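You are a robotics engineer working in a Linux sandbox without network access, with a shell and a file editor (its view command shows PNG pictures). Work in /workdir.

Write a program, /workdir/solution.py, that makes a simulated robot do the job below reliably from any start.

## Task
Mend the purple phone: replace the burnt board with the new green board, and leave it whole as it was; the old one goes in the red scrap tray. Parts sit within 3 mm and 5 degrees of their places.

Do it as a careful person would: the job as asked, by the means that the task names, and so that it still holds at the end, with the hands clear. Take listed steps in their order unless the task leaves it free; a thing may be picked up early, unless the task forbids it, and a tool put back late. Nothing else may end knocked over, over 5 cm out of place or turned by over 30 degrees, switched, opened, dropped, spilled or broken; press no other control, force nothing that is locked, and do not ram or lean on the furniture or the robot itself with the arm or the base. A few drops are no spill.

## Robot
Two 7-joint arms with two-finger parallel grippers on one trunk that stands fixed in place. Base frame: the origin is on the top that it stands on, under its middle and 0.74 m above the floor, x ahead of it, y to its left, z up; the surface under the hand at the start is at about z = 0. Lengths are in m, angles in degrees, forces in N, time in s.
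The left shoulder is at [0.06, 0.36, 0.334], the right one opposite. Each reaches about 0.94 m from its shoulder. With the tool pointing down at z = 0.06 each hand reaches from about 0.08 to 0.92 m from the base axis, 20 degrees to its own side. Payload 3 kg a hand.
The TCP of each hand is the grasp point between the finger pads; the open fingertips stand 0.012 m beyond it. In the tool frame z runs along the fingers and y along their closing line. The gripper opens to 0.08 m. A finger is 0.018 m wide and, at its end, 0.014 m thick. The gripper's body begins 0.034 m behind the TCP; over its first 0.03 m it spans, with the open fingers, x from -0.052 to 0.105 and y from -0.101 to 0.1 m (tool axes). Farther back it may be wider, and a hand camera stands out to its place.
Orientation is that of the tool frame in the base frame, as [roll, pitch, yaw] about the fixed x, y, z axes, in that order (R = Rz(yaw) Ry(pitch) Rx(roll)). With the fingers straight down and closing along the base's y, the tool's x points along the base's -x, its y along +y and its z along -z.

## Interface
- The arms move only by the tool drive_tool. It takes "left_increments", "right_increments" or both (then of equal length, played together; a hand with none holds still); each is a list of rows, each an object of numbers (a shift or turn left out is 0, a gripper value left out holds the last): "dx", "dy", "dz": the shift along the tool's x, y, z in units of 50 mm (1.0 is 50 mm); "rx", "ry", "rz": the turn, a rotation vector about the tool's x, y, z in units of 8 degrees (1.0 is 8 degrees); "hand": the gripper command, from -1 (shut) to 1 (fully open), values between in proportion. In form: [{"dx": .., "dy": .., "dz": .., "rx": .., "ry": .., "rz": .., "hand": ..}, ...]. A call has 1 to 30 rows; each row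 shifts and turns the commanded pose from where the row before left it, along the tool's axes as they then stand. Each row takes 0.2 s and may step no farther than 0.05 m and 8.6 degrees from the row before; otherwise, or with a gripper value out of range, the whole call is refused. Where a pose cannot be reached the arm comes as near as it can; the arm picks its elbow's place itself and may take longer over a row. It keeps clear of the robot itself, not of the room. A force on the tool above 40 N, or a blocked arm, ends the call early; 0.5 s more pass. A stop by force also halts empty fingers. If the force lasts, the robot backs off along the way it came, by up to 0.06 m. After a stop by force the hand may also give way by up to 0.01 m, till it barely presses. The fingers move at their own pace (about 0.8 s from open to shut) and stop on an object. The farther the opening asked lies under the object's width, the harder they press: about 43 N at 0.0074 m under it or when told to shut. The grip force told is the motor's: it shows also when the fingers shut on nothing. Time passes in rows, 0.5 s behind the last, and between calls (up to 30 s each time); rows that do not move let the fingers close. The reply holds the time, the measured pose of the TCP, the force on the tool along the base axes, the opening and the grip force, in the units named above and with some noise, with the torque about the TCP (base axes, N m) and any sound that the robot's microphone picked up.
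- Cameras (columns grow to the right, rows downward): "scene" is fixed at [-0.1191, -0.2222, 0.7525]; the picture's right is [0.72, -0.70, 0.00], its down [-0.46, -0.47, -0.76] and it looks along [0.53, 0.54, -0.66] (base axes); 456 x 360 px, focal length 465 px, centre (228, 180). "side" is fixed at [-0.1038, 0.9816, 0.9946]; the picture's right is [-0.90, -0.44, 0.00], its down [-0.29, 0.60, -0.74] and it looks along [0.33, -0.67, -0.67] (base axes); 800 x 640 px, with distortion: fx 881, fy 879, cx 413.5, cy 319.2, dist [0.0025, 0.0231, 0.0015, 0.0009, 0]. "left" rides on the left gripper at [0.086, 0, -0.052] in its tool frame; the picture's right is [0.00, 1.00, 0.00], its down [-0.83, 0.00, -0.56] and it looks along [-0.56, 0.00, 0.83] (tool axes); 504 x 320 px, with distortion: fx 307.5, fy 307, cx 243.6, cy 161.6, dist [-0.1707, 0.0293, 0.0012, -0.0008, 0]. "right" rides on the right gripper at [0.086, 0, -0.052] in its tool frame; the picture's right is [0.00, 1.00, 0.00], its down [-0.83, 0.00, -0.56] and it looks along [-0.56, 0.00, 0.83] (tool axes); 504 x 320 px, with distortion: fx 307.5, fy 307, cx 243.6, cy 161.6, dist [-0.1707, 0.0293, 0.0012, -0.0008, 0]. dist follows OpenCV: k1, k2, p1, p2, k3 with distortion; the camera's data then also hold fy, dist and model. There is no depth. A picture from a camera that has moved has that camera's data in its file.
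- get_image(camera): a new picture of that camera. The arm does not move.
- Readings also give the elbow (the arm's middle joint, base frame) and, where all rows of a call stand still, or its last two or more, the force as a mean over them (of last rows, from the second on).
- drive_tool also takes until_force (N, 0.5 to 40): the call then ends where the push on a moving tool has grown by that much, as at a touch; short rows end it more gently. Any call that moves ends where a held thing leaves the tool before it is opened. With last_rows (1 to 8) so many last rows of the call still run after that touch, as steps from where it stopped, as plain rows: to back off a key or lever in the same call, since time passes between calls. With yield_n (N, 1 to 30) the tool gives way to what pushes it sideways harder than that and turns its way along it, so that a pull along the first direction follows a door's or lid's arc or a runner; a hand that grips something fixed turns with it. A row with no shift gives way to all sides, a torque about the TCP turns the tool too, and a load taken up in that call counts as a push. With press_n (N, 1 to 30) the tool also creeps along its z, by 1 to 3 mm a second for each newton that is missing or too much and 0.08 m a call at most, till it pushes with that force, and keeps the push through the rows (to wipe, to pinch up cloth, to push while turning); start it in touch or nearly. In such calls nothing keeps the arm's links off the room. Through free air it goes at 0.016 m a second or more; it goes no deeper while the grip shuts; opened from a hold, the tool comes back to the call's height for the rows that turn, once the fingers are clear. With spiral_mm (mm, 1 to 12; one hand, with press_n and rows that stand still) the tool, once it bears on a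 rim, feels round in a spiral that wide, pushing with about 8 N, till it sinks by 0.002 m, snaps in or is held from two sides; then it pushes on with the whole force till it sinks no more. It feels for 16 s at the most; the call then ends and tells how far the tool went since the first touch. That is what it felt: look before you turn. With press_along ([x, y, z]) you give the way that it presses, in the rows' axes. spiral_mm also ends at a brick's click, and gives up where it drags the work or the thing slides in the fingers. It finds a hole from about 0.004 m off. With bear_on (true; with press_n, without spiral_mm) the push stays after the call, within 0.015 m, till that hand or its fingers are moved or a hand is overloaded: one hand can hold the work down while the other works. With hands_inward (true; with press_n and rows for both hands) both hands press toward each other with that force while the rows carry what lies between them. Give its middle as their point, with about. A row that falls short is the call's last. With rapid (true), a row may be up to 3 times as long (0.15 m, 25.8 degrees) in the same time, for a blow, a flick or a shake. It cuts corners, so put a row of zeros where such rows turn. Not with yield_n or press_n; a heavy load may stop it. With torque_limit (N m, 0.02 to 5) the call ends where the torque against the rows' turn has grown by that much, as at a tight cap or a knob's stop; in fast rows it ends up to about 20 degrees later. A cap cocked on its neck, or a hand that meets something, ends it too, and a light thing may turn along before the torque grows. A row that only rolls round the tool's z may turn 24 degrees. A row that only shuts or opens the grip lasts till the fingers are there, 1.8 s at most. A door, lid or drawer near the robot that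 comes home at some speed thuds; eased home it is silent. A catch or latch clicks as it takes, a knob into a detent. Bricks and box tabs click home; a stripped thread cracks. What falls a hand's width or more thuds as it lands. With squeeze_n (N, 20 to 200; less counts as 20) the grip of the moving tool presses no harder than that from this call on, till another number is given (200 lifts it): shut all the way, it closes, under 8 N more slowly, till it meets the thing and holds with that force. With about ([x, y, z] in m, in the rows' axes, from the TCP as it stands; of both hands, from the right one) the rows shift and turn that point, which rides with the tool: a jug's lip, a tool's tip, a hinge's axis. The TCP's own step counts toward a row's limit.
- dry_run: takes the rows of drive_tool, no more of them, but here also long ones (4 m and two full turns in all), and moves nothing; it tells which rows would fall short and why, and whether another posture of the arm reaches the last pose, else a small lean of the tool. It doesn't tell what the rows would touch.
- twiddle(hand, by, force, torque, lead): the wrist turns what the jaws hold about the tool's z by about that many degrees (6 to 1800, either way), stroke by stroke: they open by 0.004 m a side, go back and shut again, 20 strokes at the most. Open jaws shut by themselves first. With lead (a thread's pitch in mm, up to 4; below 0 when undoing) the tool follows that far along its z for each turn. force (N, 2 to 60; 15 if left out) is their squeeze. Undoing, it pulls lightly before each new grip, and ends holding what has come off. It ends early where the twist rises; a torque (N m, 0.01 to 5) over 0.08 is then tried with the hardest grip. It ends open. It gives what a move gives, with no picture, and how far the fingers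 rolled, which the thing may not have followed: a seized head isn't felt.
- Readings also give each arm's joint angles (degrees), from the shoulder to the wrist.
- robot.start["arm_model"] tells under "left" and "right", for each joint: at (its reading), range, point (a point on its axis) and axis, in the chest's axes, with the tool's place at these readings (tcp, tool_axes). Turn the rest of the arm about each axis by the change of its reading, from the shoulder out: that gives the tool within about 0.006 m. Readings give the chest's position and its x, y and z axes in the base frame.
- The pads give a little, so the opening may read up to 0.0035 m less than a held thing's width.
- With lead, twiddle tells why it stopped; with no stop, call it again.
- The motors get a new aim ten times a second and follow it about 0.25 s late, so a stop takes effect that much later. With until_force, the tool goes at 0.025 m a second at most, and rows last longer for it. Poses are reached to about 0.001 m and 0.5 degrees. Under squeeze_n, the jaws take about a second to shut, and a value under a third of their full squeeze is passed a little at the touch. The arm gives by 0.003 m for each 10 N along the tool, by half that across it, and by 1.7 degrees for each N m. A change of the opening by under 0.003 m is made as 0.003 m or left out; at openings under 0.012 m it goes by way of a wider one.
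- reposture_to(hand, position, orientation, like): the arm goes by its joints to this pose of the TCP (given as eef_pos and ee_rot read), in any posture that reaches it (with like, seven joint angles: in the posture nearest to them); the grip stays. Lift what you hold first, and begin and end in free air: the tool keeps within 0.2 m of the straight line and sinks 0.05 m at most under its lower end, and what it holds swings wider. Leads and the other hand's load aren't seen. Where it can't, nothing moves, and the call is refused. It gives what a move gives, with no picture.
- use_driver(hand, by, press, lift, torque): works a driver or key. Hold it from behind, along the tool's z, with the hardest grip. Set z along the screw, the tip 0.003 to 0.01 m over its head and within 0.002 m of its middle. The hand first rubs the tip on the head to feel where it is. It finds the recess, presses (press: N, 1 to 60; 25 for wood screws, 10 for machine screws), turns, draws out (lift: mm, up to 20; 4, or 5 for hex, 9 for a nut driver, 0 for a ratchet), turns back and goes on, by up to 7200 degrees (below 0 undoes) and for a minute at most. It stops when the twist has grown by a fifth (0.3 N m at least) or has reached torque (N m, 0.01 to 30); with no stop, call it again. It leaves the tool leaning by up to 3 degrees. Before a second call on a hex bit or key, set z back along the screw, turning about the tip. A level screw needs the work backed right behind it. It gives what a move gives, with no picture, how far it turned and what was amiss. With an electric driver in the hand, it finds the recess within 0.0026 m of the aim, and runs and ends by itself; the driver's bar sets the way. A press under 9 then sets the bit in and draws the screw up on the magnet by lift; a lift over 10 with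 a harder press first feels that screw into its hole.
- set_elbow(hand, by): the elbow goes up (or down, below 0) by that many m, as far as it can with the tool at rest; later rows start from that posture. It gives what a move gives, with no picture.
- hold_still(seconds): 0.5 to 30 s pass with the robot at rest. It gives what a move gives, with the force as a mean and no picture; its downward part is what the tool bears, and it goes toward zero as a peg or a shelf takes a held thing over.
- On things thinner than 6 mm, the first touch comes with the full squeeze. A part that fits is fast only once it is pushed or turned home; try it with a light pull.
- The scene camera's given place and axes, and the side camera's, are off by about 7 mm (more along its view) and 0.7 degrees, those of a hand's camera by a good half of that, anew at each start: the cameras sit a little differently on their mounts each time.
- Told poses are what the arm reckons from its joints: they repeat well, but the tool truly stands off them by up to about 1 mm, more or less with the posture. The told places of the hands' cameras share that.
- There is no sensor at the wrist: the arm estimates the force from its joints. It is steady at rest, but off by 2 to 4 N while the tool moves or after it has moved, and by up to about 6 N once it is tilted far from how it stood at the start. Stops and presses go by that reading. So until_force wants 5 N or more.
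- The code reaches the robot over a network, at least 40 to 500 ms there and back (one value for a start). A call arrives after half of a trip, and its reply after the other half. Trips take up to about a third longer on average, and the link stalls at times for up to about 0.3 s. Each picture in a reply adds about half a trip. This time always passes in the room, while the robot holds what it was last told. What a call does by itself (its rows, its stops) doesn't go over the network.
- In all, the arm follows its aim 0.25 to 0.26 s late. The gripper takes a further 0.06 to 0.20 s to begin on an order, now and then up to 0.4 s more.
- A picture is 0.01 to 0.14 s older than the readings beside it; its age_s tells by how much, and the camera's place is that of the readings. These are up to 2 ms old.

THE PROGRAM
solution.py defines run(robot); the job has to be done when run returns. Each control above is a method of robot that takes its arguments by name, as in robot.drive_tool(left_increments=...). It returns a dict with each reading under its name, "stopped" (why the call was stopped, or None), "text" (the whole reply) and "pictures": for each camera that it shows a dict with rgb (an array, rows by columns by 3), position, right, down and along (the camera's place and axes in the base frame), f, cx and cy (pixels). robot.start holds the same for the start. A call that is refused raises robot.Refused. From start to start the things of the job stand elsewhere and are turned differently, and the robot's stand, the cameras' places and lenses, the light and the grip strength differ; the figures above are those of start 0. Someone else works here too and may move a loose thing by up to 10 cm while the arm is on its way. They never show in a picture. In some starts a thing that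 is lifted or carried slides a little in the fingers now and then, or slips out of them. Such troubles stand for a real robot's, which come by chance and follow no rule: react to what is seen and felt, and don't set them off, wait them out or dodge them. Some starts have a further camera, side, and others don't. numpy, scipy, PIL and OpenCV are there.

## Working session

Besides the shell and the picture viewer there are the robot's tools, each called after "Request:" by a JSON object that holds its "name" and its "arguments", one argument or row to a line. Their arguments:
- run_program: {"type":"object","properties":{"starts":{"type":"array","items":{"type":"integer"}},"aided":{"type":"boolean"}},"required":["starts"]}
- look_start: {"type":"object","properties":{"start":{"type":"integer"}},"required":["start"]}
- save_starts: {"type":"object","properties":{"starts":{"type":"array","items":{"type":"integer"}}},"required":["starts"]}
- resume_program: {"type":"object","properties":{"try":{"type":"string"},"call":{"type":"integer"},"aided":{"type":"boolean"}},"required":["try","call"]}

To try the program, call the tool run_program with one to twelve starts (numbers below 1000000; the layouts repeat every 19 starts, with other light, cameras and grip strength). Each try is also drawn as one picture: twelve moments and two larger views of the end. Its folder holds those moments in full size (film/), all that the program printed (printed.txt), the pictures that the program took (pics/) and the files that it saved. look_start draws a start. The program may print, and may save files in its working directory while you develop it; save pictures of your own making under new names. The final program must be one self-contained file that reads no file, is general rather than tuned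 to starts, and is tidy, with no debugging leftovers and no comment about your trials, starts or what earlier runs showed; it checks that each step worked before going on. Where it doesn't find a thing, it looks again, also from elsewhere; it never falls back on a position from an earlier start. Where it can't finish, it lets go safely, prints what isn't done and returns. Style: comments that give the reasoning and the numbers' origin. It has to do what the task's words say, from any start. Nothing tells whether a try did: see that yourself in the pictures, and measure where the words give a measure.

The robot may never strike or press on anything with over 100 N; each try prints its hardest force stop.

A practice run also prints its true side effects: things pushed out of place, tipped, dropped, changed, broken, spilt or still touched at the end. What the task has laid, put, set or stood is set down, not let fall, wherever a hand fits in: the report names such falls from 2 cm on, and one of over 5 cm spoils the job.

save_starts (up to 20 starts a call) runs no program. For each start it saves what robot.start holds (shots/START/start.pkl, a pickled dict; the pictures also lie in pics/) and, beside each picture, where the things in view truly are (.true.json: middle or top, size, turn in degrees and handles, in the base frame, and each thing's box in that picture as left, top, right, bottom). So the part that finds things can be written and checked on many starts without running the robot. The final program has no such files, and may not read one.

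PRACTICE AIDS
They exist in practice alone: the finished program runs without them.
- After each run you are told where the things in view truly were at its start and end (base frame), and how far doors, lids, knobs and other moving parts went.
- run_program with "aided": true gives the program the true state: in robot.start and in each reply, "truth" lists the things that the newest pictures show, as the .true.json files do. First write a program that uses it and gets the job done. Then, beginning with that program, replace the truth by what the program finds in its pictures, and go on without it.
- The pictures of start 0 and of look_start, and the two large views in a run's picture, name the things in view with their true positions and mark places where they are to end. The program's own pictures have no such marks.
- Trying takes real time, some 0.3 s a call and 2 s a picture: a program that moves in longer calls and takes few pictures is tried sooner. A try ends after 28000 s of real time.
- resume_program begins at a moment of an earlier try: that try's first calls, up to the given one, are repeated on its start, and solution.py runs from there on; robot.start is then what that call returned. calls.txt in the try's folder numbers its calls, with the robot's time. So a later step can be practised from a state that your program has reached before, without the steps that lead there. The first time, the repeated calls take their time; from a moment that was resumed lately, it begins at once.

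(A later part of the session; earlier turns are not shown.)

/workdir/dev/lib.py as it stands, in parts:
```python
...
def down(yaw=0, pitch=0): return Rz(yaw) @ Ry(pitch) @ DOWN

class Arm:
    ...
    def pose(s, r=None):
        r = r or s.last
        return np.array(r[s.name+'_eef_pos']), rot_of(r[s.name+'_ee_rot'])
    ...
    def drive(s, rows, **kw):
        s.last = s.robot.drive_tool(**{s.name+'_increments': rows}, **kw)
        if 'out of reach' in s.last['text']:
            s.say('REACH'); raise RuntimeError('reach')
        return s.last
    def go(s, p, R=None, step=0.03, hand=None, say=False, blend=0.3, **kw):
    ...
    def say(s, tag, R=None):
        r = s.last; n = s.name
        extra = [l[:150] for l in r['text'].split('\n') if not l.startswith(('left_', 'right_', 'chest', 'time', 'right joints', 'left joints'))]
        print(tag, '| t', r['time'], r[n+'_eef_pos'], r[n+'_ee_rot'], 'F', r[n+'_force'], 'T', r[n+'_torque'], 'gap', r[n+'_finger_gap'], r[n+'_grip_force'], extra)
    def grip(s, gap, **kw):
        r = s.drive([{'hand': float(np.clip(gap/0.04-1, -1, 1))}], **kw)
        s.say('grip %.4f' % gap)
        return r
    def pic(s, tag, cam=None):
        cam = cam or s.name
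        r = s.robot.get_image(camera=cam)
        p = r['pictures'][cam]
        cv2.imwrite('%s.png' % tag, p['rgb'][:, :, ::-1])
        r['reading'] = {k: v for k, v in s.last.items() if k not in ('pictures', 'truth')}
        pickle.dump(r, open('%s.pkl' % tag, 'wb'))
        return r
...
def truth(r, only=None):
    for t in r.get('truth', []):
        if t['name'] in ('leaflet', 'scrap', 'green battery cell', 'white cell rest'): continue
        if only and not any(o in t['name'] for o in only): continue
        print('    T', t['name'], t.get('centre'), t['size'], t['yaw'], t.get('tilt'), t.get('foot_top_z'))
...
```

View /workdir/tmp/m.png

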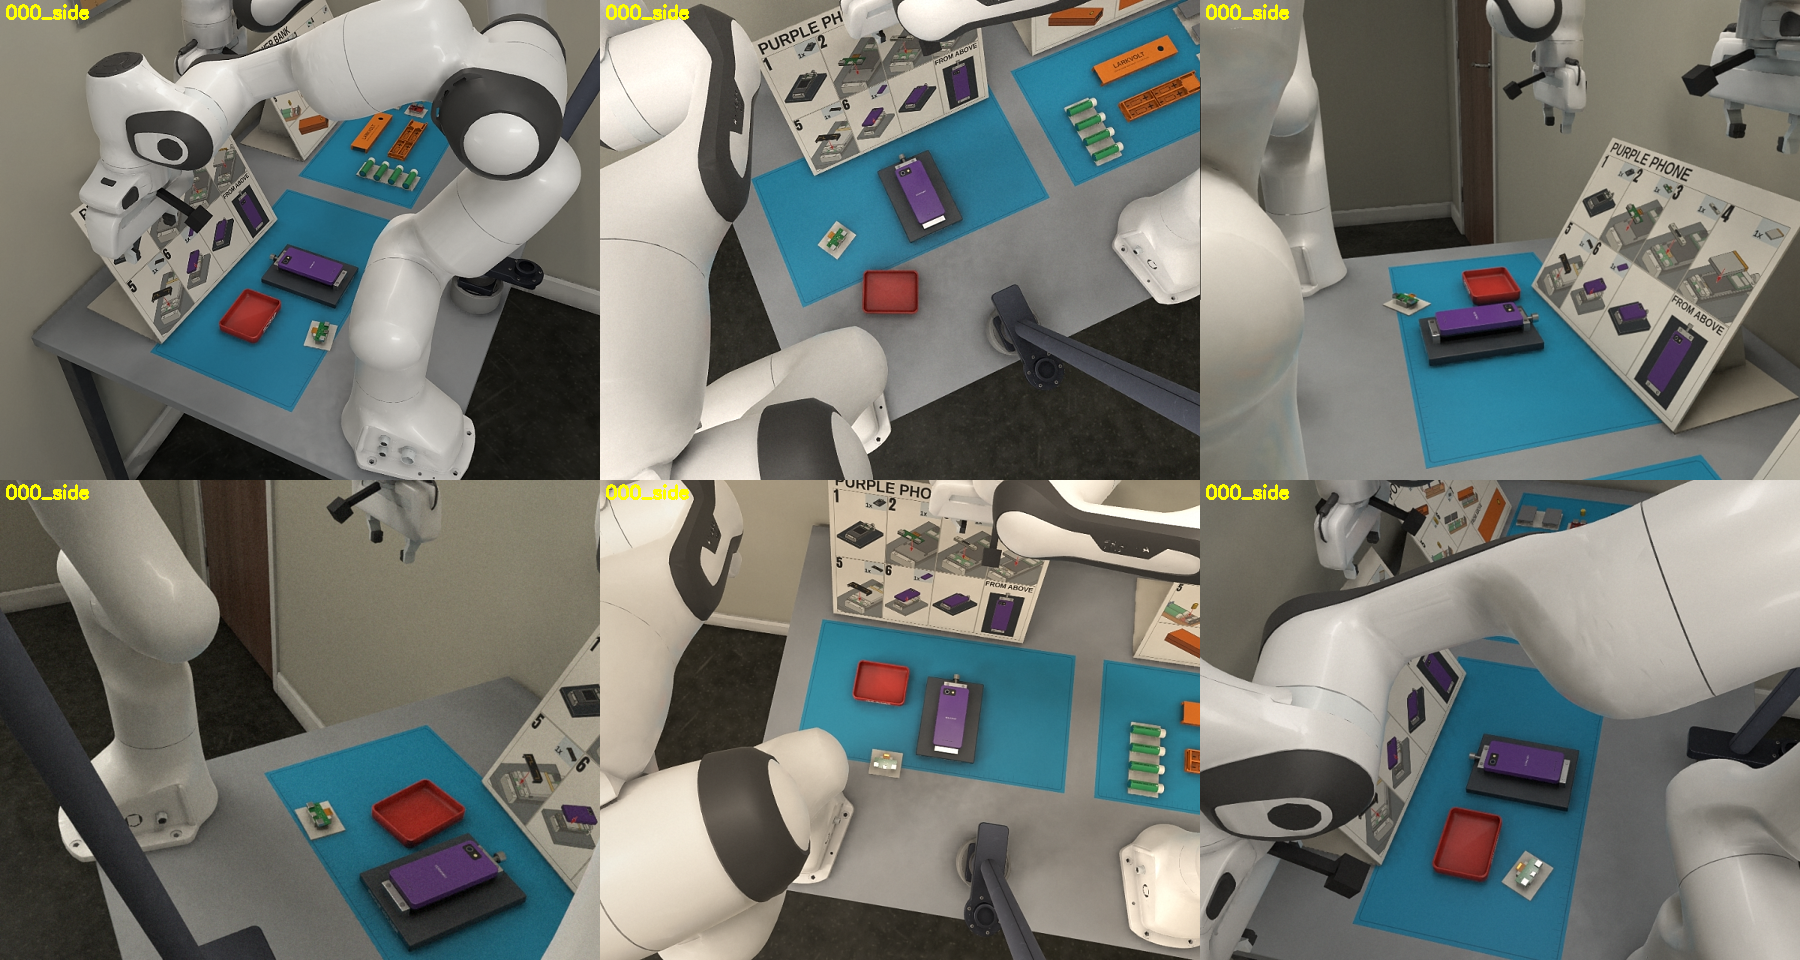

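```bash
cd /workdir; tail -32 runs/010_start0/calls.txt | cut -c1-200; grep -n "heard" runs/009_start0/printed.txt | cut -c1-220
```

```text
572 699.7 s get_image
573 700.9 s drive_tool
574 701.9 s drive_tool
575 705.8 s drive_tool
576 706.1 s get_image
577 707.6 s drive_tool
578 708.6 s drive_tool
579 709.6 s drive_tool
580 710.6 s drive_tool
581 711.6 s drive_tool
582 712.6 s drive_tool
583 713.6 s drive_tool
584 713.9 s get_image
585 716.9 s drive_tool
586 717.9 s drive_tool
587 718.9 s drive_tool
588 720.0 s drive_tool
589 721.0 s drive_tool
590 722.0 s drive_tool
591 723.0 s drive_tool
592 724.0 s drive_tool
593 725.0 s drive_tool
594 726.1 s drive_tool
595 727.1 s drive_tool
596 728.1 s drive_tool
597 729.1 s drive_tool
598 730.1 s drive_tool
599 731.1 s drive_tool
600 732.4 s drive_tool
601 734.0 s drive_tool
602 735.3 s drive_tool
603 735.6 s get_image
44:press | t 402.1 [0.2821, 0.1008, 0.0461] [-180.0, 0.2, -179.9] F [-2.5, -2.5, 14.9] T [0.07, 0.03, -0.07] gap 0.0474 25.9 ['heard: snap']
45:grip 0.0600 | t 404.3 [0.2817, 0.1004, 0.047] [-180.0, 0.2, -179.9] F [0.6, -0.6, 0.7] T [-0.07, 0.18, -0.06] gap 0.0603 0.0 ['heard: pop']
92:press | t 507.0 [0.3187, 0.1006, 0.0453] [180.0, 0.1, -180.0] F [-4.4, -4.6, 20.9] T [-0.15, 0.24, 0.0] gap 0.0429 29.1 ['heard: snap', 'stops so far: 1, the hardest at 40 N']
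136:press | t 597.8 [0.2756, 0.1004, 0.0448] [179.8, -0.1, 179.9] F [-2.1, -0.2, 3.8] T [-0.07, 0.26, 0.1] gap 0.0522 27.2 ['heard: snap, snap', 'stops so far: 1, the hardest at 40 N']
```

```bash
cd /workdir; cat > dev/e10.py <<'E'
def run(robot):
    A = Arm(robot, 'right')
    A.say('start')
    A.grip(0.072)
    A.go([0.325, 0.1, 0.07], down())
    truth(A.pic('released'), ['purple', 'clamped'])
    A.grip(0.0)
    A.go([0.325, 0.1, 0.058], down())
    A.go([0.325, 0.1, 0.045], until_force=5, step=0.002, say=True)
    for i in range(20):
        r = A.go(A.p - [0, 0, 0.001], blend=0); A.say('press')
        if r['right_force'][2] > 33 or 'heard' in r['text']: break
    truth(A.pic('pressed'), ['purple', 'clamped'])
    for i in range(2):
        r = A.go(A.p - [0, 0, 0.001], blend=0); A.say('press more')
    A.go([0.325, 0.1, 0.07], down(), say=True)
    truth(A.pic('done'), ['purple', 'clamped'])
    for dx in (-0.05, 0, 0.04):
        A.go([0.325+dx, 0.1, 0.058], down())
        r = A.drive([{}]*10, press_n=10); A.say('press_n 10')
        A.p, _ = A.pose()
        r = A.drive([{}]*10, press_n=28); A.say('press_n 28')
        print(r['text'])
        A.p, _ = A.pose()
        A.go([0.325+dx, 0.1, 0.062], down(), say=True)
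    truth(A.pic('done2'), ['purple', 'clamped'])
E
cat dev/lib.py dev/e10.py > solution.py
```

```text
(no output)
```

Request:
{"name": "resume_program", "arguments": {
  "try": "010_start0",
  "call": 586,
  "aided": true
}}

```text
start 0: the program ran to its end; ended at 765 s after 33 calls; force stops 3, the hardest at 76 N; side effects: ph back is still touched; picture: runs/011_start0/film.png
truly, at the start (base frame, m): new green board middle [0.239, 0.234, 0.016], turned -79.0 degrees; purple back cover middle [0.325, 0.1, 0.035], turned -90.0 degrees; scrap top [0.38, 0.255, 0.004], turned -90.0 degrees; leaflet middle [0.582, 0.171, 0.133], turned -93.0 degrees; red scrap tray middle [0.38, 0.255, 0.01], turned -90.0 degrees; clamped phone middle [0.329, 0.1, 0.019], turned -90.0 degrees; port board rest middle [0.237, 0.234, 0.007], turned -79.0 degrees
truly, at the end (base frame, m): silver battery pack middle [0.322, 0.101, 0.035], turned -90.0 degrees; black aerial cover middle [0.279, 0.101, 0.035], turned -90.0 degrees; purple back cover middle [0.328, 0.101, 0.035], turned -90.0 degrees; burnt board middle [0.382, 0.255, 0.007], turned -90.0 degrees; scrap top [0.38, 0.255, 0.004], turned -90.0 degrees; clamped phone middle [0.332, 0.101, 0.019], turned -90.0 degrees; red scrap tray middle [0.38, 0.255, 0.01], turned -90.0 degrees; port board rest middle [0.237, 0.234, 0.007], turned -79.0 degrees; leaflet middle [0.582, 0.171, 0.133], turned -93.0 degrees
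]
right_force: [-5.2, -12.2, 28.5]
right_mean force: [-5.1, -11.71, 27.17]
right_torque: [-0.17, 0.21, -0.02]
right_finger_gap: 0.0
right_grip_force: 0.1
right_joint angles: [56.2, 25.0, 7.0, 133.7, -8.3, 21.7, 70.1]
right_elbow: [0.1671, -0.1822, 0.586]
right joints allow a turn about the tool's z of: [90.0, -320.0]
chest position: [-0.0002, 0.0001, 0.334]
chest axes: [[1.0, 0.0, 0.0003], [0.0, 1.0, 0.0001], [-0.0003, -0.0001, 1.0]]
stops so far: 2, the hardest at 40 N
go [0.325 0.1   0.062] | t 756.2 [0.3121, 0.1018, 0.0523] [180.0, 0.0, -179.4] F [1.5, -0.1, 1.0] T [-0.11, 0.16, -0.09] gap 0.0 0.1 ['stops so far: 3, the hardest at 76 N', 'stopped in row 2 (right hand): the force on the tool passed its limit at 76 N (the readings are from after the stop); the commanded pose is now the me']
press_n 10 | t 760.3 [0.3661, 0.1014, 0.0523] [180.0, 0.0, -179.4] F [-4.6, -2.7, 10.1] T [-0.23, 0.1, -0.04] gap 0.0 0.1 ['stops so far: 3, the hardest at 76 N']
press_n 28 | t 763.1 [0.3661, 0.1014, 0.0521] [180.0, 0.0, -179.3] F [-9.6, -10.2, 29.4] T [-0.32, 0.16, -0.03] gap 0.0 0.0 ['stops so far: 3, the hardest at 76 N']
time: 763.1
left_eef_pos: [0.4362, 0.4177, 0.3305]
left_ee_rot: [180.0, 0.0, 180.0]
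left_force: [0.3, 0.5, 1.0]
left_mean force: [0.27, 0.56, 1.0]
left_torque: [0.0, 0.11, 0.11]
left_finger_gap: 0.08
left_grip_force: 0.0
left_joint angles: [-8.7, -29.5, 0.0, 148.2, 0.0, 61.3, -8.7]
left_elbow: [-0.0231, 0.3469, 0.6501]
right_eef_pos: [0.3661, 0.1014, 0.0521]
right_ee_rot: [180.0, 0.0, -179.3]
right_force: [-9.6, -10.2, 29.4]
right_mean force: [-9.12, -9.48, 27.21]
right_torque: [-0.32, 0.16, -0.03]
right_finger_gap: 0.0
right_grip_force: 0.0
right_joint angles: [49.2, 29.4, 6.6, 125.3, -7.5, 25.7, 61.0]
right_elbow: [0.2009, -0.182, 0.5689]
right joints allow a turn about the tool's z of: [100.0, -310.0]
chest position: [-0.0002, 0.0001, 0.334]
chest axes: [[1.0, 0.0, 0.0004], [0.0, 1.0, 0.0001], [-0.0004, -0.0001, 1.0]]
stops so far: 3, the hardest at 76 N
go [0.365 0.1   0.062] | t 764.3 [0.3664, 0.1008, 0.0524] [180.0, 0.0, -179.4] F [0.5, 1.2, 1.5] T [-0.11, 0.13, -0.04] gap 0.0 0.0 ['stops so far: 4, the hardest at 76 N', 'stopped in row 1 (right hand): the force on the tool passed its limit at 40 N (the readings are from after the stop); the commanded pose is now the me']
    T purple back cover [0.328, 0.101, 0.035] [0.058, 0.126, 0.01] -90.0 0 [0.03, 0.04]
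    T clamped phone [0.332, 0.101, 0.019] [0.12, 0.178, 0.038] -90.0 0 [0.0, 0.038]
```

```bash
cd /workdir; grep -v -E "^(left_|right_|chest|time|right joints|stops so)" runs/011_start0/printed.txt | cut -c1-330
```

```text
start | t 717.9 [0.3245, 0.1, 0.0463] [180.0, -0.1, 179.9] F [-0.9, 2.0, 1.1] T [-0.05, 0.19, 0.03] gap 0.0574 26.7 ['stops so far: 1, the hardest at 40 N']
grip 0.0720 | t 719.1 [0.3258, 0.0992, 0.046] [180.0, -0.1, 179.9] F [0.5, 0.5, 1.3] T [-0.15, 0.03, 0.08] gap 0.0723 0.0 ['stops so far: 1, the hardest at 40 N']
    T purple back cover [0.324, 0.1, 0.036] [0.058, 0.126, 0.01] -91.0 0 [0.031, 0.041]
    T clamped phone [0.329, 0.1, 0.019] [0.12, 0.178, 0.038] -90.0 0 [0.0, 0.038]
grip 0.0000 | t 723.9 [0.3253, 0.0993, 0.0702] [179.7, 0.3, 179.9] F [1.0, -0.2, 0.2] T [0.01, 0.19, -0.07] gap 0.0 17.5 ['stops so far: 1, the hardest at 40 N']
go [0.325 0.1   0.045] | t 726.8 [0.3257, 0.1001, 0.0536] [179.7, 0.2, 179.9] F [1.2, 0.1, 1.8] T [-0.05, 0.18, 0.01] gap 0.0 17.6 ['stops so far: 1, the hardest at 40 N', "stopped in row 5 (right hand): the force on the tool changed by as much as was asked; the commanded pose now lies on the row's line, as far along as t"]
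press | t 727.9 [0.3257, 0.1001, 0.0535] [179.7, 0.3, 179.9] F [1.0, -0.3, 3.5] T [-0.06, 0.21, 0.04] gap 0.0 18.3 ['stops so far: 1, the hardest at 40 N']
press | t 728.9 [0.3258, 0.1002, 0.0534] [179.7, 0.3, -180.0] F [0.6, -1.3, 6.0] T [-0.08, 0.21, 0.08] gap 0.0 18.5 ['stops so far: 1, the hardest at 40 N']
press | t 729.9 [0.3259, 0.1004, 0.0534] [179.7, 0.3, -180.0] F [-0.1, -2.4, 8.5] T [-0.1, 0.24, 0.07] gap 0.0 18.1 ['stops so far: 1, the hardest at 40 N']
press | t 730.9 [0.3259, 0.1004, 0.0534] [179.6, 0.3, 180.0] F [1.1, -1.3, 10.1] T [-0.1, 0.23, 0.1] gap 0.0 18.4 ['stops so far: 1, the hardest at 40 N']
press | t 731.9 [0.3259, 0.1004, 0.0533] [179.6, 0.3, 180.0] F [0.7, -2.2, 12.5] T [-0.08, 0.24, 0.06] gap 0.0 18.3 ['stops so far: 1, the hardest at 40 N']
press | t 732.9 [0.3259, 0.1004, 0.0533] [179.6, 0.3, 180.0] F [0.1, -3.0, 14.9] T [-0.11, 0.27, 0.08] gap 0.0 18.0 ['stops so far: 1, the hardest at 40 N']
press | t 734.0 [0.3259, 0.1004, 0.0533] [179.6, 0.3, 180.0] F [-0.4, -4.0, 17.4] T [-0.12, 0.26, 0.07] gap 0.0 17.8 ['stops so far: 1, the hardest at 40 N']
press | t 735.0 [0.3259, 0.1004, 0.0532] [179.6, 0.3, 180.0] F [0.7, -1.8, 14.2] T [-0.13, 0.21, 0.15] gap 0.0 17.9 ['stops so far: 1, the hardest at 40 N']
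press | t 736.1 [0.3259, 0.1003, 0.0525] [179.7, 0.3, -180.0] F [-3.3, -7.5, 21.3] T [-0.13, 0.24, 0.1] gap 0.0 17.7 ['heard: snap', 'stops so far: 1, the hardest at 40 N']
    T purple back cover [0.325, 0.1, 0.035] [0.058, 0.126, 0.01] -91.0 1 [0.03, 0.041]
    T clamped phone [0.329, 0.1, 0.019] [0.12, 0.178, 0.038] -90.0 0 [0.0, 0.038]
press more | t 737.6 [0.3259, 0.1003, 0.0525] [179.6, 0.3, -180.0] F [-1.9, -6.0, 22.5] T [-0.1, 0.23, 0.1] gap 0.0 18.1 ['stops so far: 1, the hardest at 40 N']
press more | t 738.6 [0.3259, 0.1003, 0.0524] [179.6, 0.3, -180.0] F [-2.4, -7.0, 25.1] T [-0.12, 0.26, 0.11] gap 0.0 18.0 ['stops so far: 1, the hardest at 40 N']
go [0.325 0.1   0.07 ] | t 739.6 [0.3255, 0.0995, 0.0699] [-180.0, 0.0, -180.0] F [0.6, 0.5, -2.1] T [-0.18, 0.08, -0.12] gap 0.0 17.6 ['heard: pop', 'stops so far: 1, the hardest at 40 N']
    T purple back cover [0.325, 0.1, 0.036] [0.058, 0.126, 0.01] -90.0 0 [0.031, 0.041]
    T clamped phone [0.329, 0.1, 0.019] [0.12, 0.178, 0.038] -90.0 0 [0.0, 0.038]
press_n 10 | t 744.1 [0.276, 0.1001, 0.0526] [179.8, 0.2, -180.0] F [-0.2, -2.9, 10.2] T [0.11, -0.11, 0.14] gap 0.0 18.1 ['stops so far: 1, the hardest at 40 N']
press_n 28 | t 746.9 [0.276, 0.1001, 0.0523] [179.8, 0.3, -179.9] F [-3.4, -9.8, 27.9] T [0.03, -0.07, 0.14] gap 0.0 18.4 ['stops so far: 1, the hardest at 40 N']
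go [0.275 0.1   0.062] | t 748.0 [0.2756, 0.1002, 0.0523] [-179.9, 0.2, -179.9] F [2.3, -1.9, 6.1] T [-0.04, 0.02, 0.05] gap 0.0 18.1 ['heard: snap', 'stops so far: 1, the hardest at 40 N']
press_n 10 | t 752.0 [0.2819, 0.1016, 0.0521] [-179.9, 0.1, -179.8] F [-1.9, -5.1, 10.7] T [-0.06, 0.13, 0.0] gap 0.0 0.1 ['stops so far: 2, the hardest at 40 N']
press_n 28 | t 754.8 [0.2819, 0.1017, 0.0519] [-179.9, 0.1, -179.8] F [-5.2, -12.2, 28.5] T [-0.17, 0.21, -0.02] gap 0.0 0.1 ['stops so far: 2, the hardest at 40 N']
go [0.325 0.1   0.062] | t 756.2 [0.3121, 0.1018, 0.0523] [180.0, 0.0, -179.4] F [1.5, -0.1, 1.0] T [-0.11, 0.16, -0.09] gap 0.0 0.1 ['stops so far: 3, the hardest at 76 N', 'stopped in row 2 (right hand): the force on the tool passed its limit at 76 N (the readings are from after the stop); the commanded pose is now the me']
press_n 10 | t 760.3 [0.3661, 0.1014, 0.0523] [180.0, 0.0, -179.4] F [-4.6, -2.7, 10.1] T [-0.23, 0.1, -0.04] gap 0.0 0.1 ['stops so far: 3, the hardest at 76 N']
press_n 28 | t 763.1 [0.3661, 0.1014, 0.0521] [180.0, 0.0, -179.3] F [-9.6, -10.2, 29.4] T [-0.32, 0.16, -0.03] gap 0.0 0.0 ['stops so far: 3, the hardest at 76 N']
go [0.365 0.1   0.062] | t 764.3 [0.3664, 0.1008, 0.0524] [180.0, 0.0, -179.4] F [0.5, 1.2, 1.5] T [-0.11, 0.13, -0.04] gap 0.0 0.0 ['stops so far: 4, the hardest at 76 N', 'stopped in row 1 (right hand): the force on the tool passed its limit at 40 N (the readings are from after the stop); the commanded pose is now the me']
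    T purple back cover [0.328, 0.101, 0.035] [0.058, 0.126, 0.01] -90.0 0 [0.03, 0.04]
    T clamped phone [0.332, 0.101, 0.019] [0.12, 0.178, 0.038] -90.0 0 [0.0, 0.038]
```

```bash
cd /workdir; cat > dev/base.py <<'E'
import numpy as np, cv2, pickle, json
from scipy.spatial.transform import Rotation

def turn(axis, degrees): return Rotation.from_euler(axis, degrees, degrees=True).as_matrix()
def down(yaw=0., pitch=0.): return turn('z', yaw) @ turn('y', pitch) @ np.diag([-1., 1., -1.])
UP = np.array([0, 0, 1.])

class Trouble(Exception): pass

class Hand:
    def __init__(s, robot, name):
        s.robot, s.name, s.sounds = robot, name, []
        s.note(robot.start if 'time' in robot.start else robot.hold_still(seconds=0.5))
        s.aim, s.aim_R = s.p, s.R
        s.n = 0
    def note(s, r):
        s.reply = r
        s.p = np.array(r[s.name+'_eef_pos'])
        s.R = Rotation.from_euler('xyz', r[s.name+'_ee_rot'], degrees=True).as_matrix()
        s.force = np.array(r[s.name+'_force'])
        s.gap = r[s.name+'_finger_gap']
        s.listen(r)
    def listen(s, r):
        for l in r['text'].split('\n'):
            if l.startswith('heard:'): s.sounds += [w.strip() for w in l[6:].split(',')]
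    def say(s, tag):
        r = s.reply; n = s.name
        extra = [l[:110] for l in r['text'].split('\n') if not l.startswith(('left_', 'right_', 'chest', 'time', 'right joints', 'left joints', 'stops so'))]
        print(tag, '| t', r['time'], r[n+'_eef_pos'], r[n+'_ee_rot'], 'F', r[n+'_force'], 'gap', r[n+'_finger_gap'], r[n+'_grip_force'], extra)
    def drive(s, rows, **kw):
        r = s.robot.drive_tool(**{s.name+'_increments': rows}, **kw)
        s.note(r)
        return r
    def move(s, p, R=None, step=0.03, gap=None, trust=0.5, **kw):
        p = np.array(p, float); R = s.aim_R if R is None else R
        spin = Rotation.from_matrix(s.aim_R.T @ R).as_rotvec(degrees=True)
        n = int(np.clip(np.ceil(max(np.linalg.norm(p-s.aim)/step, np.linalg.norm(spin)/7)), 1, 30))
        rows = []
        for i in range(n):
            axes = s.aim_R @ Rotation.from_rotvec(spin*i/n, degrees=True).as_matrix()
            rows.append(dict(zip(('dx','dy','dz','rx','ry','rz'), map(float, np.r_[axes.T @ (p-s.aim)/n/0.05, spin/n/8]))))
        if gap is not None: rows[0]['hand'] = min(gap/0.04-1, 1.)
        r = s.drive(rows, **kw)
        if r['stopped'] or np.linalg.norm(s.p-p) > 0.003 and trust:
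            s.aim, s.aim_R = s.p, s.R
            s.say('SHORT %s' % np.round(p, 4))
            return False
        s.aim = p + trust*(s.p-p)
        s.aim_R = Rotation.from_rotvec(trust*Rotation.from_matrix(s.R @ R.T).as_rotvec()).as_matrix() @ R
        return True
    def grip(s, gap, **kw):
        s.drive([{'hand': min(gap/0.04-1, 1.)}], **kw)
    def sink(s, p, R, steps, **kw):
        for h in steps:
            ok = s.move(p + h*UP, R, step=0.004, trust=0.8, **kw)
            e = (s.p - p - h*UP)*1000; a = Rotation.from_matrix(s.R @ R.T).as_rotvec(degrees=True)
            print('   sink h %.1f err %s rot %s' % (h*1000, np.round(e, 1), np.round(a, 2)))
            if not ok: return False
        return True
    def pic(s, tag, cam=None):
        cam = cam or s.name
        r = s.robot.get_image(camera=cam); s.listen(r)
        s.n += 1
        tag = '%03d_%s' % (s.n, tag)
        cv2.imwrite('%s.png' % tag, r['pictures'][cam]['rgb'][:, :, ::-1])
        r['reading'] = {k: v for k, v in s.reply.items() if k not in ('pictures', 'truth')}
        pickle.dump(r, open('%s.pkl' % tag, 'wb'))
        s.truth = {t['name']: t for t in r.get('truth', [])}
        return r
    def tr(s, name):
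        for k, t in s.truth.items():
            if name in k: return t
    def show(s, *names):
        for n in names:
            t = s.tr(n)
            print('    T', n, t and (t['centre'], t['yaw'], t.get('tilt'), t.get('foot_top_z')))
    def load(s, sign, limit, sound, step=0.0012):
        f0 = s.force.copy(); z0 = s.p[2]; s.sounds = []
        log = []
        for i in range(25):
            f = s.force - f0
            s.move(s.aim + np.r_[f[:2]*0.00015, sign*step], trust=0)
            f = s.force - f0
            log.append('%.1f:%s' % ((s.p[2]-z0)*1000, np.round(f).astype(int).tolist()))
            if sound in s.sounds or abs(f[2]) > limit or sign*(s.p[2]-z0) > 0.006 or s.reply['stopped']: break
        print('   LOAD', sign, s.sounds, ' '.join(log))
E
cat > dev/e11.py <<'E'
PARTS = dict(cover=('purple', 0., 0.058, 0.0435, 0.030, 0.040), aerial=('aerial', -0.049, 0.053, 0.044, 0.031, 0.038), battery=('silver battery', -0.006, 0.044, 0.045, 0.032, 0.038),
             speaker=('speaker', -0.0435, 0.048, 0.0455, 0.032, 0.037), old=('burnt', -0.051, 0.046, 0.044, 0.031, 0.037), new=('new green', -0.051, 0.046, 0.044, 0.031, 0.037))
def run(robot):
    L = Hand(robot, 'left'); A = Hand(robot, 'right')
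    T = {t['name']: t for t in robot.start['truth']}
    L.move([L.p[0], L.p[1], 0.36]); L.move([0.33, 0.66, 0.36]); L.say('left away')
    A.move([A.p[0], A.p[1], 0.34]); A.move([0.36, 0.10, 0.34], down(0, 20)); A.pic('survey'); A.say('survey'); print(A.reply['right_joint angles'])
    A.move([0.30, 0.22, 0.22], down(0, 20)); A.pic('survey'); A.say('survey')
    A.move([0.33, -0.02, 0.22], down(0, 20)); A.pic('survey'); A.say('survey')
    px, py, _ = T['purple back cover']['centre']
    A.move([px, py-0.16, 0.07], down())
    for g in (0.08, 0.055, 0.03, 0.0):
        A.grip(g); A.pic('fingers')
    A.grip(0.08)
    for yaw, pitch, dx, z in [(-30, 0, -0.02, 0.10), (30, 0, -0.02, 0.10), (0, 25, 0.04, 0.12), (0, 0, -0.02, 0.13)]:
        A.move([px+dx, py, z], down(yaw, pitch)); A.pic('calib')
    def holder():
        t = A.tr('clamped'); return np.array(t['centre'][:2]) - [0.004, 0], t['yaw']+90
    park = dict(cover=(0.06, -0.115), aerial=(-0.04, -0.115), battery=(0.085, -0.195), speaker=(0.02, -0.195))
    hold = {}
    def seat(k):
        c, yaw = holder()
        return np.r_[c, PARTS[k][3]] + turn('z', yaw) @ [PARTS[k][1], 0, 0], down(yaw)
    def pick(k, off=0.):
        name, dx, w, z, zb, zt = PARTS[k]
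        for i in range(4):
            t = A.tr(name)
            if t is None:
                A.move([A.p[0], A.p[1], 0.2]); A.pic('search'); t = A.tr(name)
            R = down(t['yaw']+90); p = np.r_[t['centre'][:2], t['foot_top_z'][0] + z - zb] + turn('z', t['yaw']+90) @ [off, 0, 0]
            A.move(np.r_[p[:2], 0.06], R, gap=w+0.016); A.pic(k+'_hover')
            if A.tr(name) is None or A.tr(name)['centre'] != t['centre']: print('MOVED', k, t['centre']); A.show(name); continue
            A.sink(p, R, (0.012, 0.005, 0), until_force=8); A.pic(k+'_at')
            if A.tr(name) is None or A.tr(name)['centre'] != t['centre']: print('MOVED', k, t['centre']); A.show(name); A.move(np.r_[p[:2], 0.06]); continue
            A.grip(0.02, squeeze_n=30); A.say('grip '+k)
            A.move(np.r_[p[:2], 0.057], step=0.01); A.pic(k+'_lifted'); A.show(name)
            return
    for k in ('cover', 'aerial', 'battery', 'speaker', 'old'):
        name, dx, w, z, zb, zt = PARTS[k]
        p, R = seat(k)
        A.move(np.r_[p[:2], 0.07], R, gap=w+0.014); A.pic(k+'_pre'); A.show('clamped', name)
        p, R = seat(k)
        A.sink(p, R, (0.012, 0.005, 0), until_force=8); A.pic(k+'_open')
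        A.grip(0.02, squeeze_n=40); A.say('grip '+k)
        A.load(1, 34, 'pop')
        A.move(p + 0.013*UP, R, step=0.005); A.pic(k+'_up'); A.show('clamped', name); A.say('up')
        if k == 'old':
            t = T['red scrap tray']; q = np.r_[t['centre'][:2], z+0.013]; R = down()
            A.move(np.r_[p[0], p[1]+0.08, q[2]], R)
        else:
            q = np.r_[px+park[k][0], py+park[k][1], z+0.013]; R = down()
        A.move(q, R); A.pic(k+'_carry'); A.show(name); A.say('carry')
        A.move(np.r_[q[:2], 0.028], R, until_force=8)
        A.move(np.r_[q[:2], 0.008], R, step=0.002, until_force=6)
        A.grip(w+0.012); A.move(np.r_[q[:2], 0.065]); A.pic(k+'_put'); A.show(name)
    for k in ('new', 'speaker', 'battery', 'aerial', 'cover'):
        name, dx, w, z, zb, zt = PARTS[k]
        if k == 'new': q = T['new green board']['centre']
        else: q = [px+park[k][0], py+park[k][1]]
        A.move([q[0], q[1], 0.09], down()); A.pic(k+'_find')
        pick(k, -0.007 if k == 'new' else 0.)
        A.move([px+dx, py, z+0.013], down()); A.pic(k+'_over'); A.show('clamped', name); A.say('over')
        p, R = seat(k)
        A.sink(p, R, (0.013, 0.011, 0.009))
        A.move(p - 0.002*UP, R, step=0.001, until_force=5); print('   REST above home', round((A.p[2]-z)*1000, 1))
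        A.pic(k+'_in'); A.show(name)
        A.grip(w+0.012); A.move(np.r_[p[:2], 0.065]); A.pic(k+'_loose'); A.show(name)
        A.grip(0.0)
        for i in range(3):
            A.move(np.r_[p[:2], zt+0.0124+0.006], R)
            A.move(np.r_[p[:2], zt+0.0124-0.003], R, step=0.002, until_force=5); zc = A.p[2]
            print('   TOUCH above home', round((zc-zt-0.0124)*1000, 1))
            A.load(-1, 32, 'snap'); got = list(A.sounds)
            A.move(A.aim + 0.016*UP, step=0.004, trust=0); A.aim, A.aim_R = A.p, A.R
            print('   sounds', A.sounds)
            if A.sounds and A.sounds[-1] == 'snap': break
        A.move(np.r_[p[:2], 0.065], R, gap=0.07); A.pic(k+'_done'); A.show('clamped', name)
    A.move([px, py, 0.15])
E
cat dev/base.py dev/e11.py > solution.py
```

```text
(no output)
```

Request:
{"name": "run_program", "arguments": {
  "starts": [1,16],
  "aided": true
}}

```text
start 1: the program ran to its end; ended at 311 s after 292 calls; force stops 0; side effects: none; picture: runs/012_start1/film.png
truly, at the start (base frame, m): new green board middle [0.255, 0.213, 0.016], turned -77.0 degrees; purple back cover middle [0.325, 0.05, 0.035], turned -90.0 degrees; scrap top [0.38, 0.205, 0.004], turned -90.0 degrees; leaflet middle [0.562, -0.012, 0.133], turned -86.0 degrees; red scrap tray middle [0.38, 0.205, 0.01], turned -90.0 degrees; clamped phone middle [0.329, 0.05, 0.019], turned -90.0 degrees; port board rest middle [0.253, 0.212, 0.007], turned -77.0 degrees
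truly, at the end (base frame, m): new green board middle [0.281, 0.05, 0.034], turned -93.0 degrees; purple back cover middle [0.325, 0.05, 0.035], turned -90.0 degrees; burnt board middle [0.387, 0.206, 0.007], turned -91.0 degrees; scrap top [0.38, 0.205, 0.004], turned -90.0 degrees; clamped phone middle [0.329, 0.05, 0.019], turned -90.0 degrees; red scrap tray middle [0.38, 0.205, 0.01], turned -90.0 degrees; port board rest middle [0.253, 0.212, 0.007], turned -77.0 degrees; leaflet middle [0.562, -0.012, 0.133], turned -86.0 degrees; green battery cell middle [0.324, -0.355, 0.013], turned -90.0 degrees; green battery cell middle [0.362, -0.355, 0.013], turned -90.0 degrees; green battery cell middle [0.286, -0.355, 0.013], turned -90.0 degrees; white cell rest middle [0.305, -0.355, 0.003], turned -90.0 degrees; green battery cell middle [0.248, -0.355, 0.013], turned -90.0 degrees
nk h 9.0 err [ 0.  -0.1  0.9] rot [-0.   0.  -0.1]
SHORT [0.276 0.05  0.042] | t 261.5 [0.2761, 0.0501, 0.0447] [-180.0, 0.0, 180.0] F [0.6, -0.4, -0.9] gap 0.0523 26.8 ['stopped in row 12 (right hand): the force on the tool changed by as much as was asked; the commanded pose now ']
   REST above home 0.7
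    T aerial ([0.276, 0.05, 0.036], -90.0, 0, [0.032, 0.04])
    T aerial ([0.276, 0.05, 0.036], -90.0, 0, [0.033, 0.04])
SHORT [0.276  0.05   0.0474] | t 269.3 [0.2762, 0.05, 0.052] [-180.0, 0.0, 179.9] F [0.2, -0.2, 0.4] gap 0.0008 0.1 ['stopped in row 5 (right hand): the force on the tool changed by as much as was asked; the commanded pose now l']
   TOUCH above home 1.6
   LOAD -1 ['snap'] -0.2:[0, -1, 3] -0.3:[-1, -2, 6] -0.4:[1, -1, 8] -1.6:[0, -3, 10]
   sounds ['snap']
    T clamped ([0.329, 0.05, 0.019], -90.0, 0, [0.0, 0.038])
    T aerial ([0.276, 0.05, 0.035], -90.0, 0, [0.031, 0.038])
   sink h 12.0 err [ 0.  -0.1  0.3] rot [ 0.1  0.1 -0. ]
   sink h 5.0 err [ 0.6 -0.1 -0.1] rot [-0.3 -0.2 -0. ]
   sink h 0.0 err [-0.7 -0.1  0. ] rot [ 0.1  0.1 -0. ]
grip cover | t 286.1 [0.3835, -0.0653, 0.0136] [179.9, -0.1, 180.0] F [0.7, 0.2, -0.4] gap 0.0573 27.2 []
    T purple ([0.385, -0.065, 0.048], -90.0, 0, [0.043, 0.053])
    T clamped ([0.329, 0.05, 0.019], -90.0, 0, [0.0, 0.038])
    T purple ([0.326, 0.05, 0.047], -90.0, 0, [0.043, 0.052])
over | t 289.7 [0.3255, 0.0498, 0.0559] [179.9, -0.1, 180.0] F [2.0, -0.3, -1.0] gap 0.0573 26.9 []
   sink h 13.0 err [ 0.6 -0.5 -0.6] rot [-0.3 -0.2 -0. ]
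   sink h 11.0 err [0.1 0.3 0.7] rot [ 0.1  0.1 -0. ]
   sink h 9.0 err [ 0.2 -0.1  0.3] rot [ 0.1  0.1 -0. ]
SHORT [0.325  0.05   0.0415] | t 295.6 [0.3245, 0.05, 0.045] [-179.8, 0.2, -179.9] F [1.1, 0.7, 1.1] gap 0.0573 27.3 ['stopped in row 12 (right hand): the force on the tool changed by as much as was asked; the commanded pose now ']
   REST above home 1.5
    T purple ([0.325, 0.05, 0.036], -90.0, 0, [0.031, 0.042])
    T purple ([0.325, 0.05, 0.036], -90.0, 0, [0.031, 0.041])
SHORT [0.325  0.05   0.0494] | t 303.6 [0.325, 0.0501, 0.0534] [179.9, -0.1, -180.0] F [0.6, 1.1, 1.2] gap 0.0 0.9 ['stopped in row 5 (right hand): the force on the tool changed by as much as was asked; the commanded pose now l']
   TOUCH above home 1.0
   LOAD -1 ['snap'] 0.0:[0, 0, 2] -0.1:[-1, -1, 4] -0.2:[-1, -2, 7] -1.4:[-2, -3, 10]
   sounds ['snap']
    T clamped ([0.329, 0.05, 0.019], -90.0, 0, [0.0, 0.038])
    T purple ([0.325, 0.05, 0.035], -90.0, 0, [0.03, 0.04])

start 16: the program ran to its end; ended at 368 s after 336 calls; force stops 0; side effects: none; picture: runs/012_start16/film.png
truly, at the start (base frame, m): new green board middle [0.166, 0.218, 0.016], turned -89.0 degrees; purple back cover middle [0.275, 0.1, 0.035], turned -90.0 degrees; scrap top [0.33, 0.255, 0.004], turned -90.0 degrees; leaflet middle [0.568, 0.176, 0.133], turned -91.0 degrees; clamped phone middle [0.279, 0.1, 0.019], turned -90.0 degrees; red scrap tray middle [0.33, 0.255, 0.01], turned -90.0 degrees
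truly, at the end (base frame, m): new green board middle [0.166, 0.218, 0.016], turned -89.0 degrees; purple back cover middle [0.275, 0.1, 0.035], turned -90.0 degrees; burnt board middle [0.337, 0.255, 0.007], turned -90.0 degrees; scrap top [0.33, 0.255, 0.004], turned -90.0 degrees; clamped phone middle [0.279, 0.1, 0.019], turned -90.0 degrees; port board rest middle [0.164, 0.218, 0.007], turned -89.0 degrees; red scrap tray middle [0.33, 0.255, 0.01], turned -90.0 degrees; leaflet middle [0.568, 0.176, 0.133], turned -91.0 degrees; green battery cell middle [0.274, -0.305, 0.013], turned -90.0 degrees; green battery cell middle [0.312, -0.305, 0.013], turned -90.0 degrees; green battery cell middle [0.236, -0.305, 0.013], turned -90.0 degrees; white cell rest middle [0.255, -0.305, 0.003], turned -90.0 degrees; green battery cell middle [0.198, -0.305, 0.013], turned -90.0 degrees
456] [-179.9, 0.0, -179.9] F [-0.7, -0.2, 0.1] gap 0.0524 27.3 ['stopped in row 11 (right hand): the force on the tool changed by as much as was asked; the commanded pose now ']
   REST above home 1.6
    T aerial ([0.226, 0.101, 0.036], -90.0, 0, [0.033, 0.04])
    T aerial ([0.226, 0.1, 0.036], -89.0, 0, [0.033, 0.04])
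SHORT [0.226  0.1    0.0474] | t 319.4 [0.2264, 0.1001, 0.0521] [179.9, 0.0, -179.9] F [-0.3, -0.5, 0.9] gap 0.0 19.7 ['stopped in row 4 (right hand): the force on the tool changed by as much as was asked; the commanded pose now l']
   TOUCH above home 1.7
   LOAD -1 ['snap'] -0.1:[0, 0, 3] -0.1:[0, -1, 5] -0.2:[0, 0, 8] -0.4:[-1, -2, 14] -0.4:[-1, -2, 16] -1.7:[-2, -2, 17]
   sounds ['snap']
    T clamped ([0.279, 0.1, 0.019], -90.0, 0, [0.0, 0.038])
    T aerial ([0.226, 0.101, 0.035], -90.0, 0, [0.031, 0.038])
   sink h 12.0 err [-0.6  0.7 -0.3] rot [-0.2 -0.   0.1]
   sink h 5.0 err [0.6 0.1 0. ] rot [-0.2 -0.1  0.1]
   sink h 0.0 err [-0.1 -0.4  0.8] rot [0.3 0.1 0.1]
grip cover | t 338.3 [0.3349, -0.0146, 0.0142] [179.7, -0.1, -179.9] F [-1.5, -0.2, 1.1] gap 0.0574 27.0 []
    T purple ([0.335, -0.014, 0.048], -90.0, 0, [0.043, 0.052])
    T clamped ([0.279, 0.1, 0.019], -90.0, 0, [0.0, 0.038])
    T purple ([0.276, 0.101, 0.047], -90.0, 0, [0.042, 0.052])
over | t 342.0 [0.2756, 0.1007, 0.0559] [179.9, 0.0, 179.9] F [-0.6, 0.6, 1.3] gap 0.0574 26.9 []
   sink h 13.0 err [0.5 0.4 0.5] rot [ 0.2  0.1 -0. ]
   sink h 11.0 err [-0.1 -0.2 -0.5] rot [-0.2 -0.4 -0. ]
   sink h 9.0 err [ 0.2 -0.1  0.4] rot [ 0.1 -0.  -0. ]
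SHORT [0.275  0.1    0.0415] | t 347.9 [0.275, 0.1005, 0.0455] [179.8, 0.0, 180.0] F [-1.4, 1.0, 2.1] gap 0.0574 26.7 ['stopped in row 11 (right hand): the force on the tool changed by as much as was asked; the commanded pose now ']
   REST above home 2.0
    T purple ([0.275, 0.101, 0.036], -90.0, 0, [0.031, 0.041])
    T purple ([0.275, 0.101, 0.036], -90.0, 0, [0.031, 0.041])
SHORT [0.275  0.1    0.0494] | t 355.8 [0.2753, 0.1001, 0.0534] [-179.8, -0.3, -180.0] F [-0.7, 1.0, 0.8] gap 0.0 1.8 ['stopped in row 5 (right hand): the force on the tool changed by as much as was asked; the commanded pose now l']
   TOUCH above home 1.0
   LOAD -1 ['snap'] -0.1:[0, 0, 2] -0.2:[-1, -1, 5] -0.3:[-2, -2, 8] -0.4:[-1, -1, 13] -0.5:[-1, -2, 16] -0.5:[-1, -2, 18] -0.6:[0, -1, 20] -1.5:[-1, -2, 21]
   sounds ['snap']
    T clamped ([0.279, 0.1, 0.019], -90.0, 0, [0.0, 0.038])
    T purple ([0.275, 0.1, 0.035], -90.0, 0, [0.03, 0.04])
```

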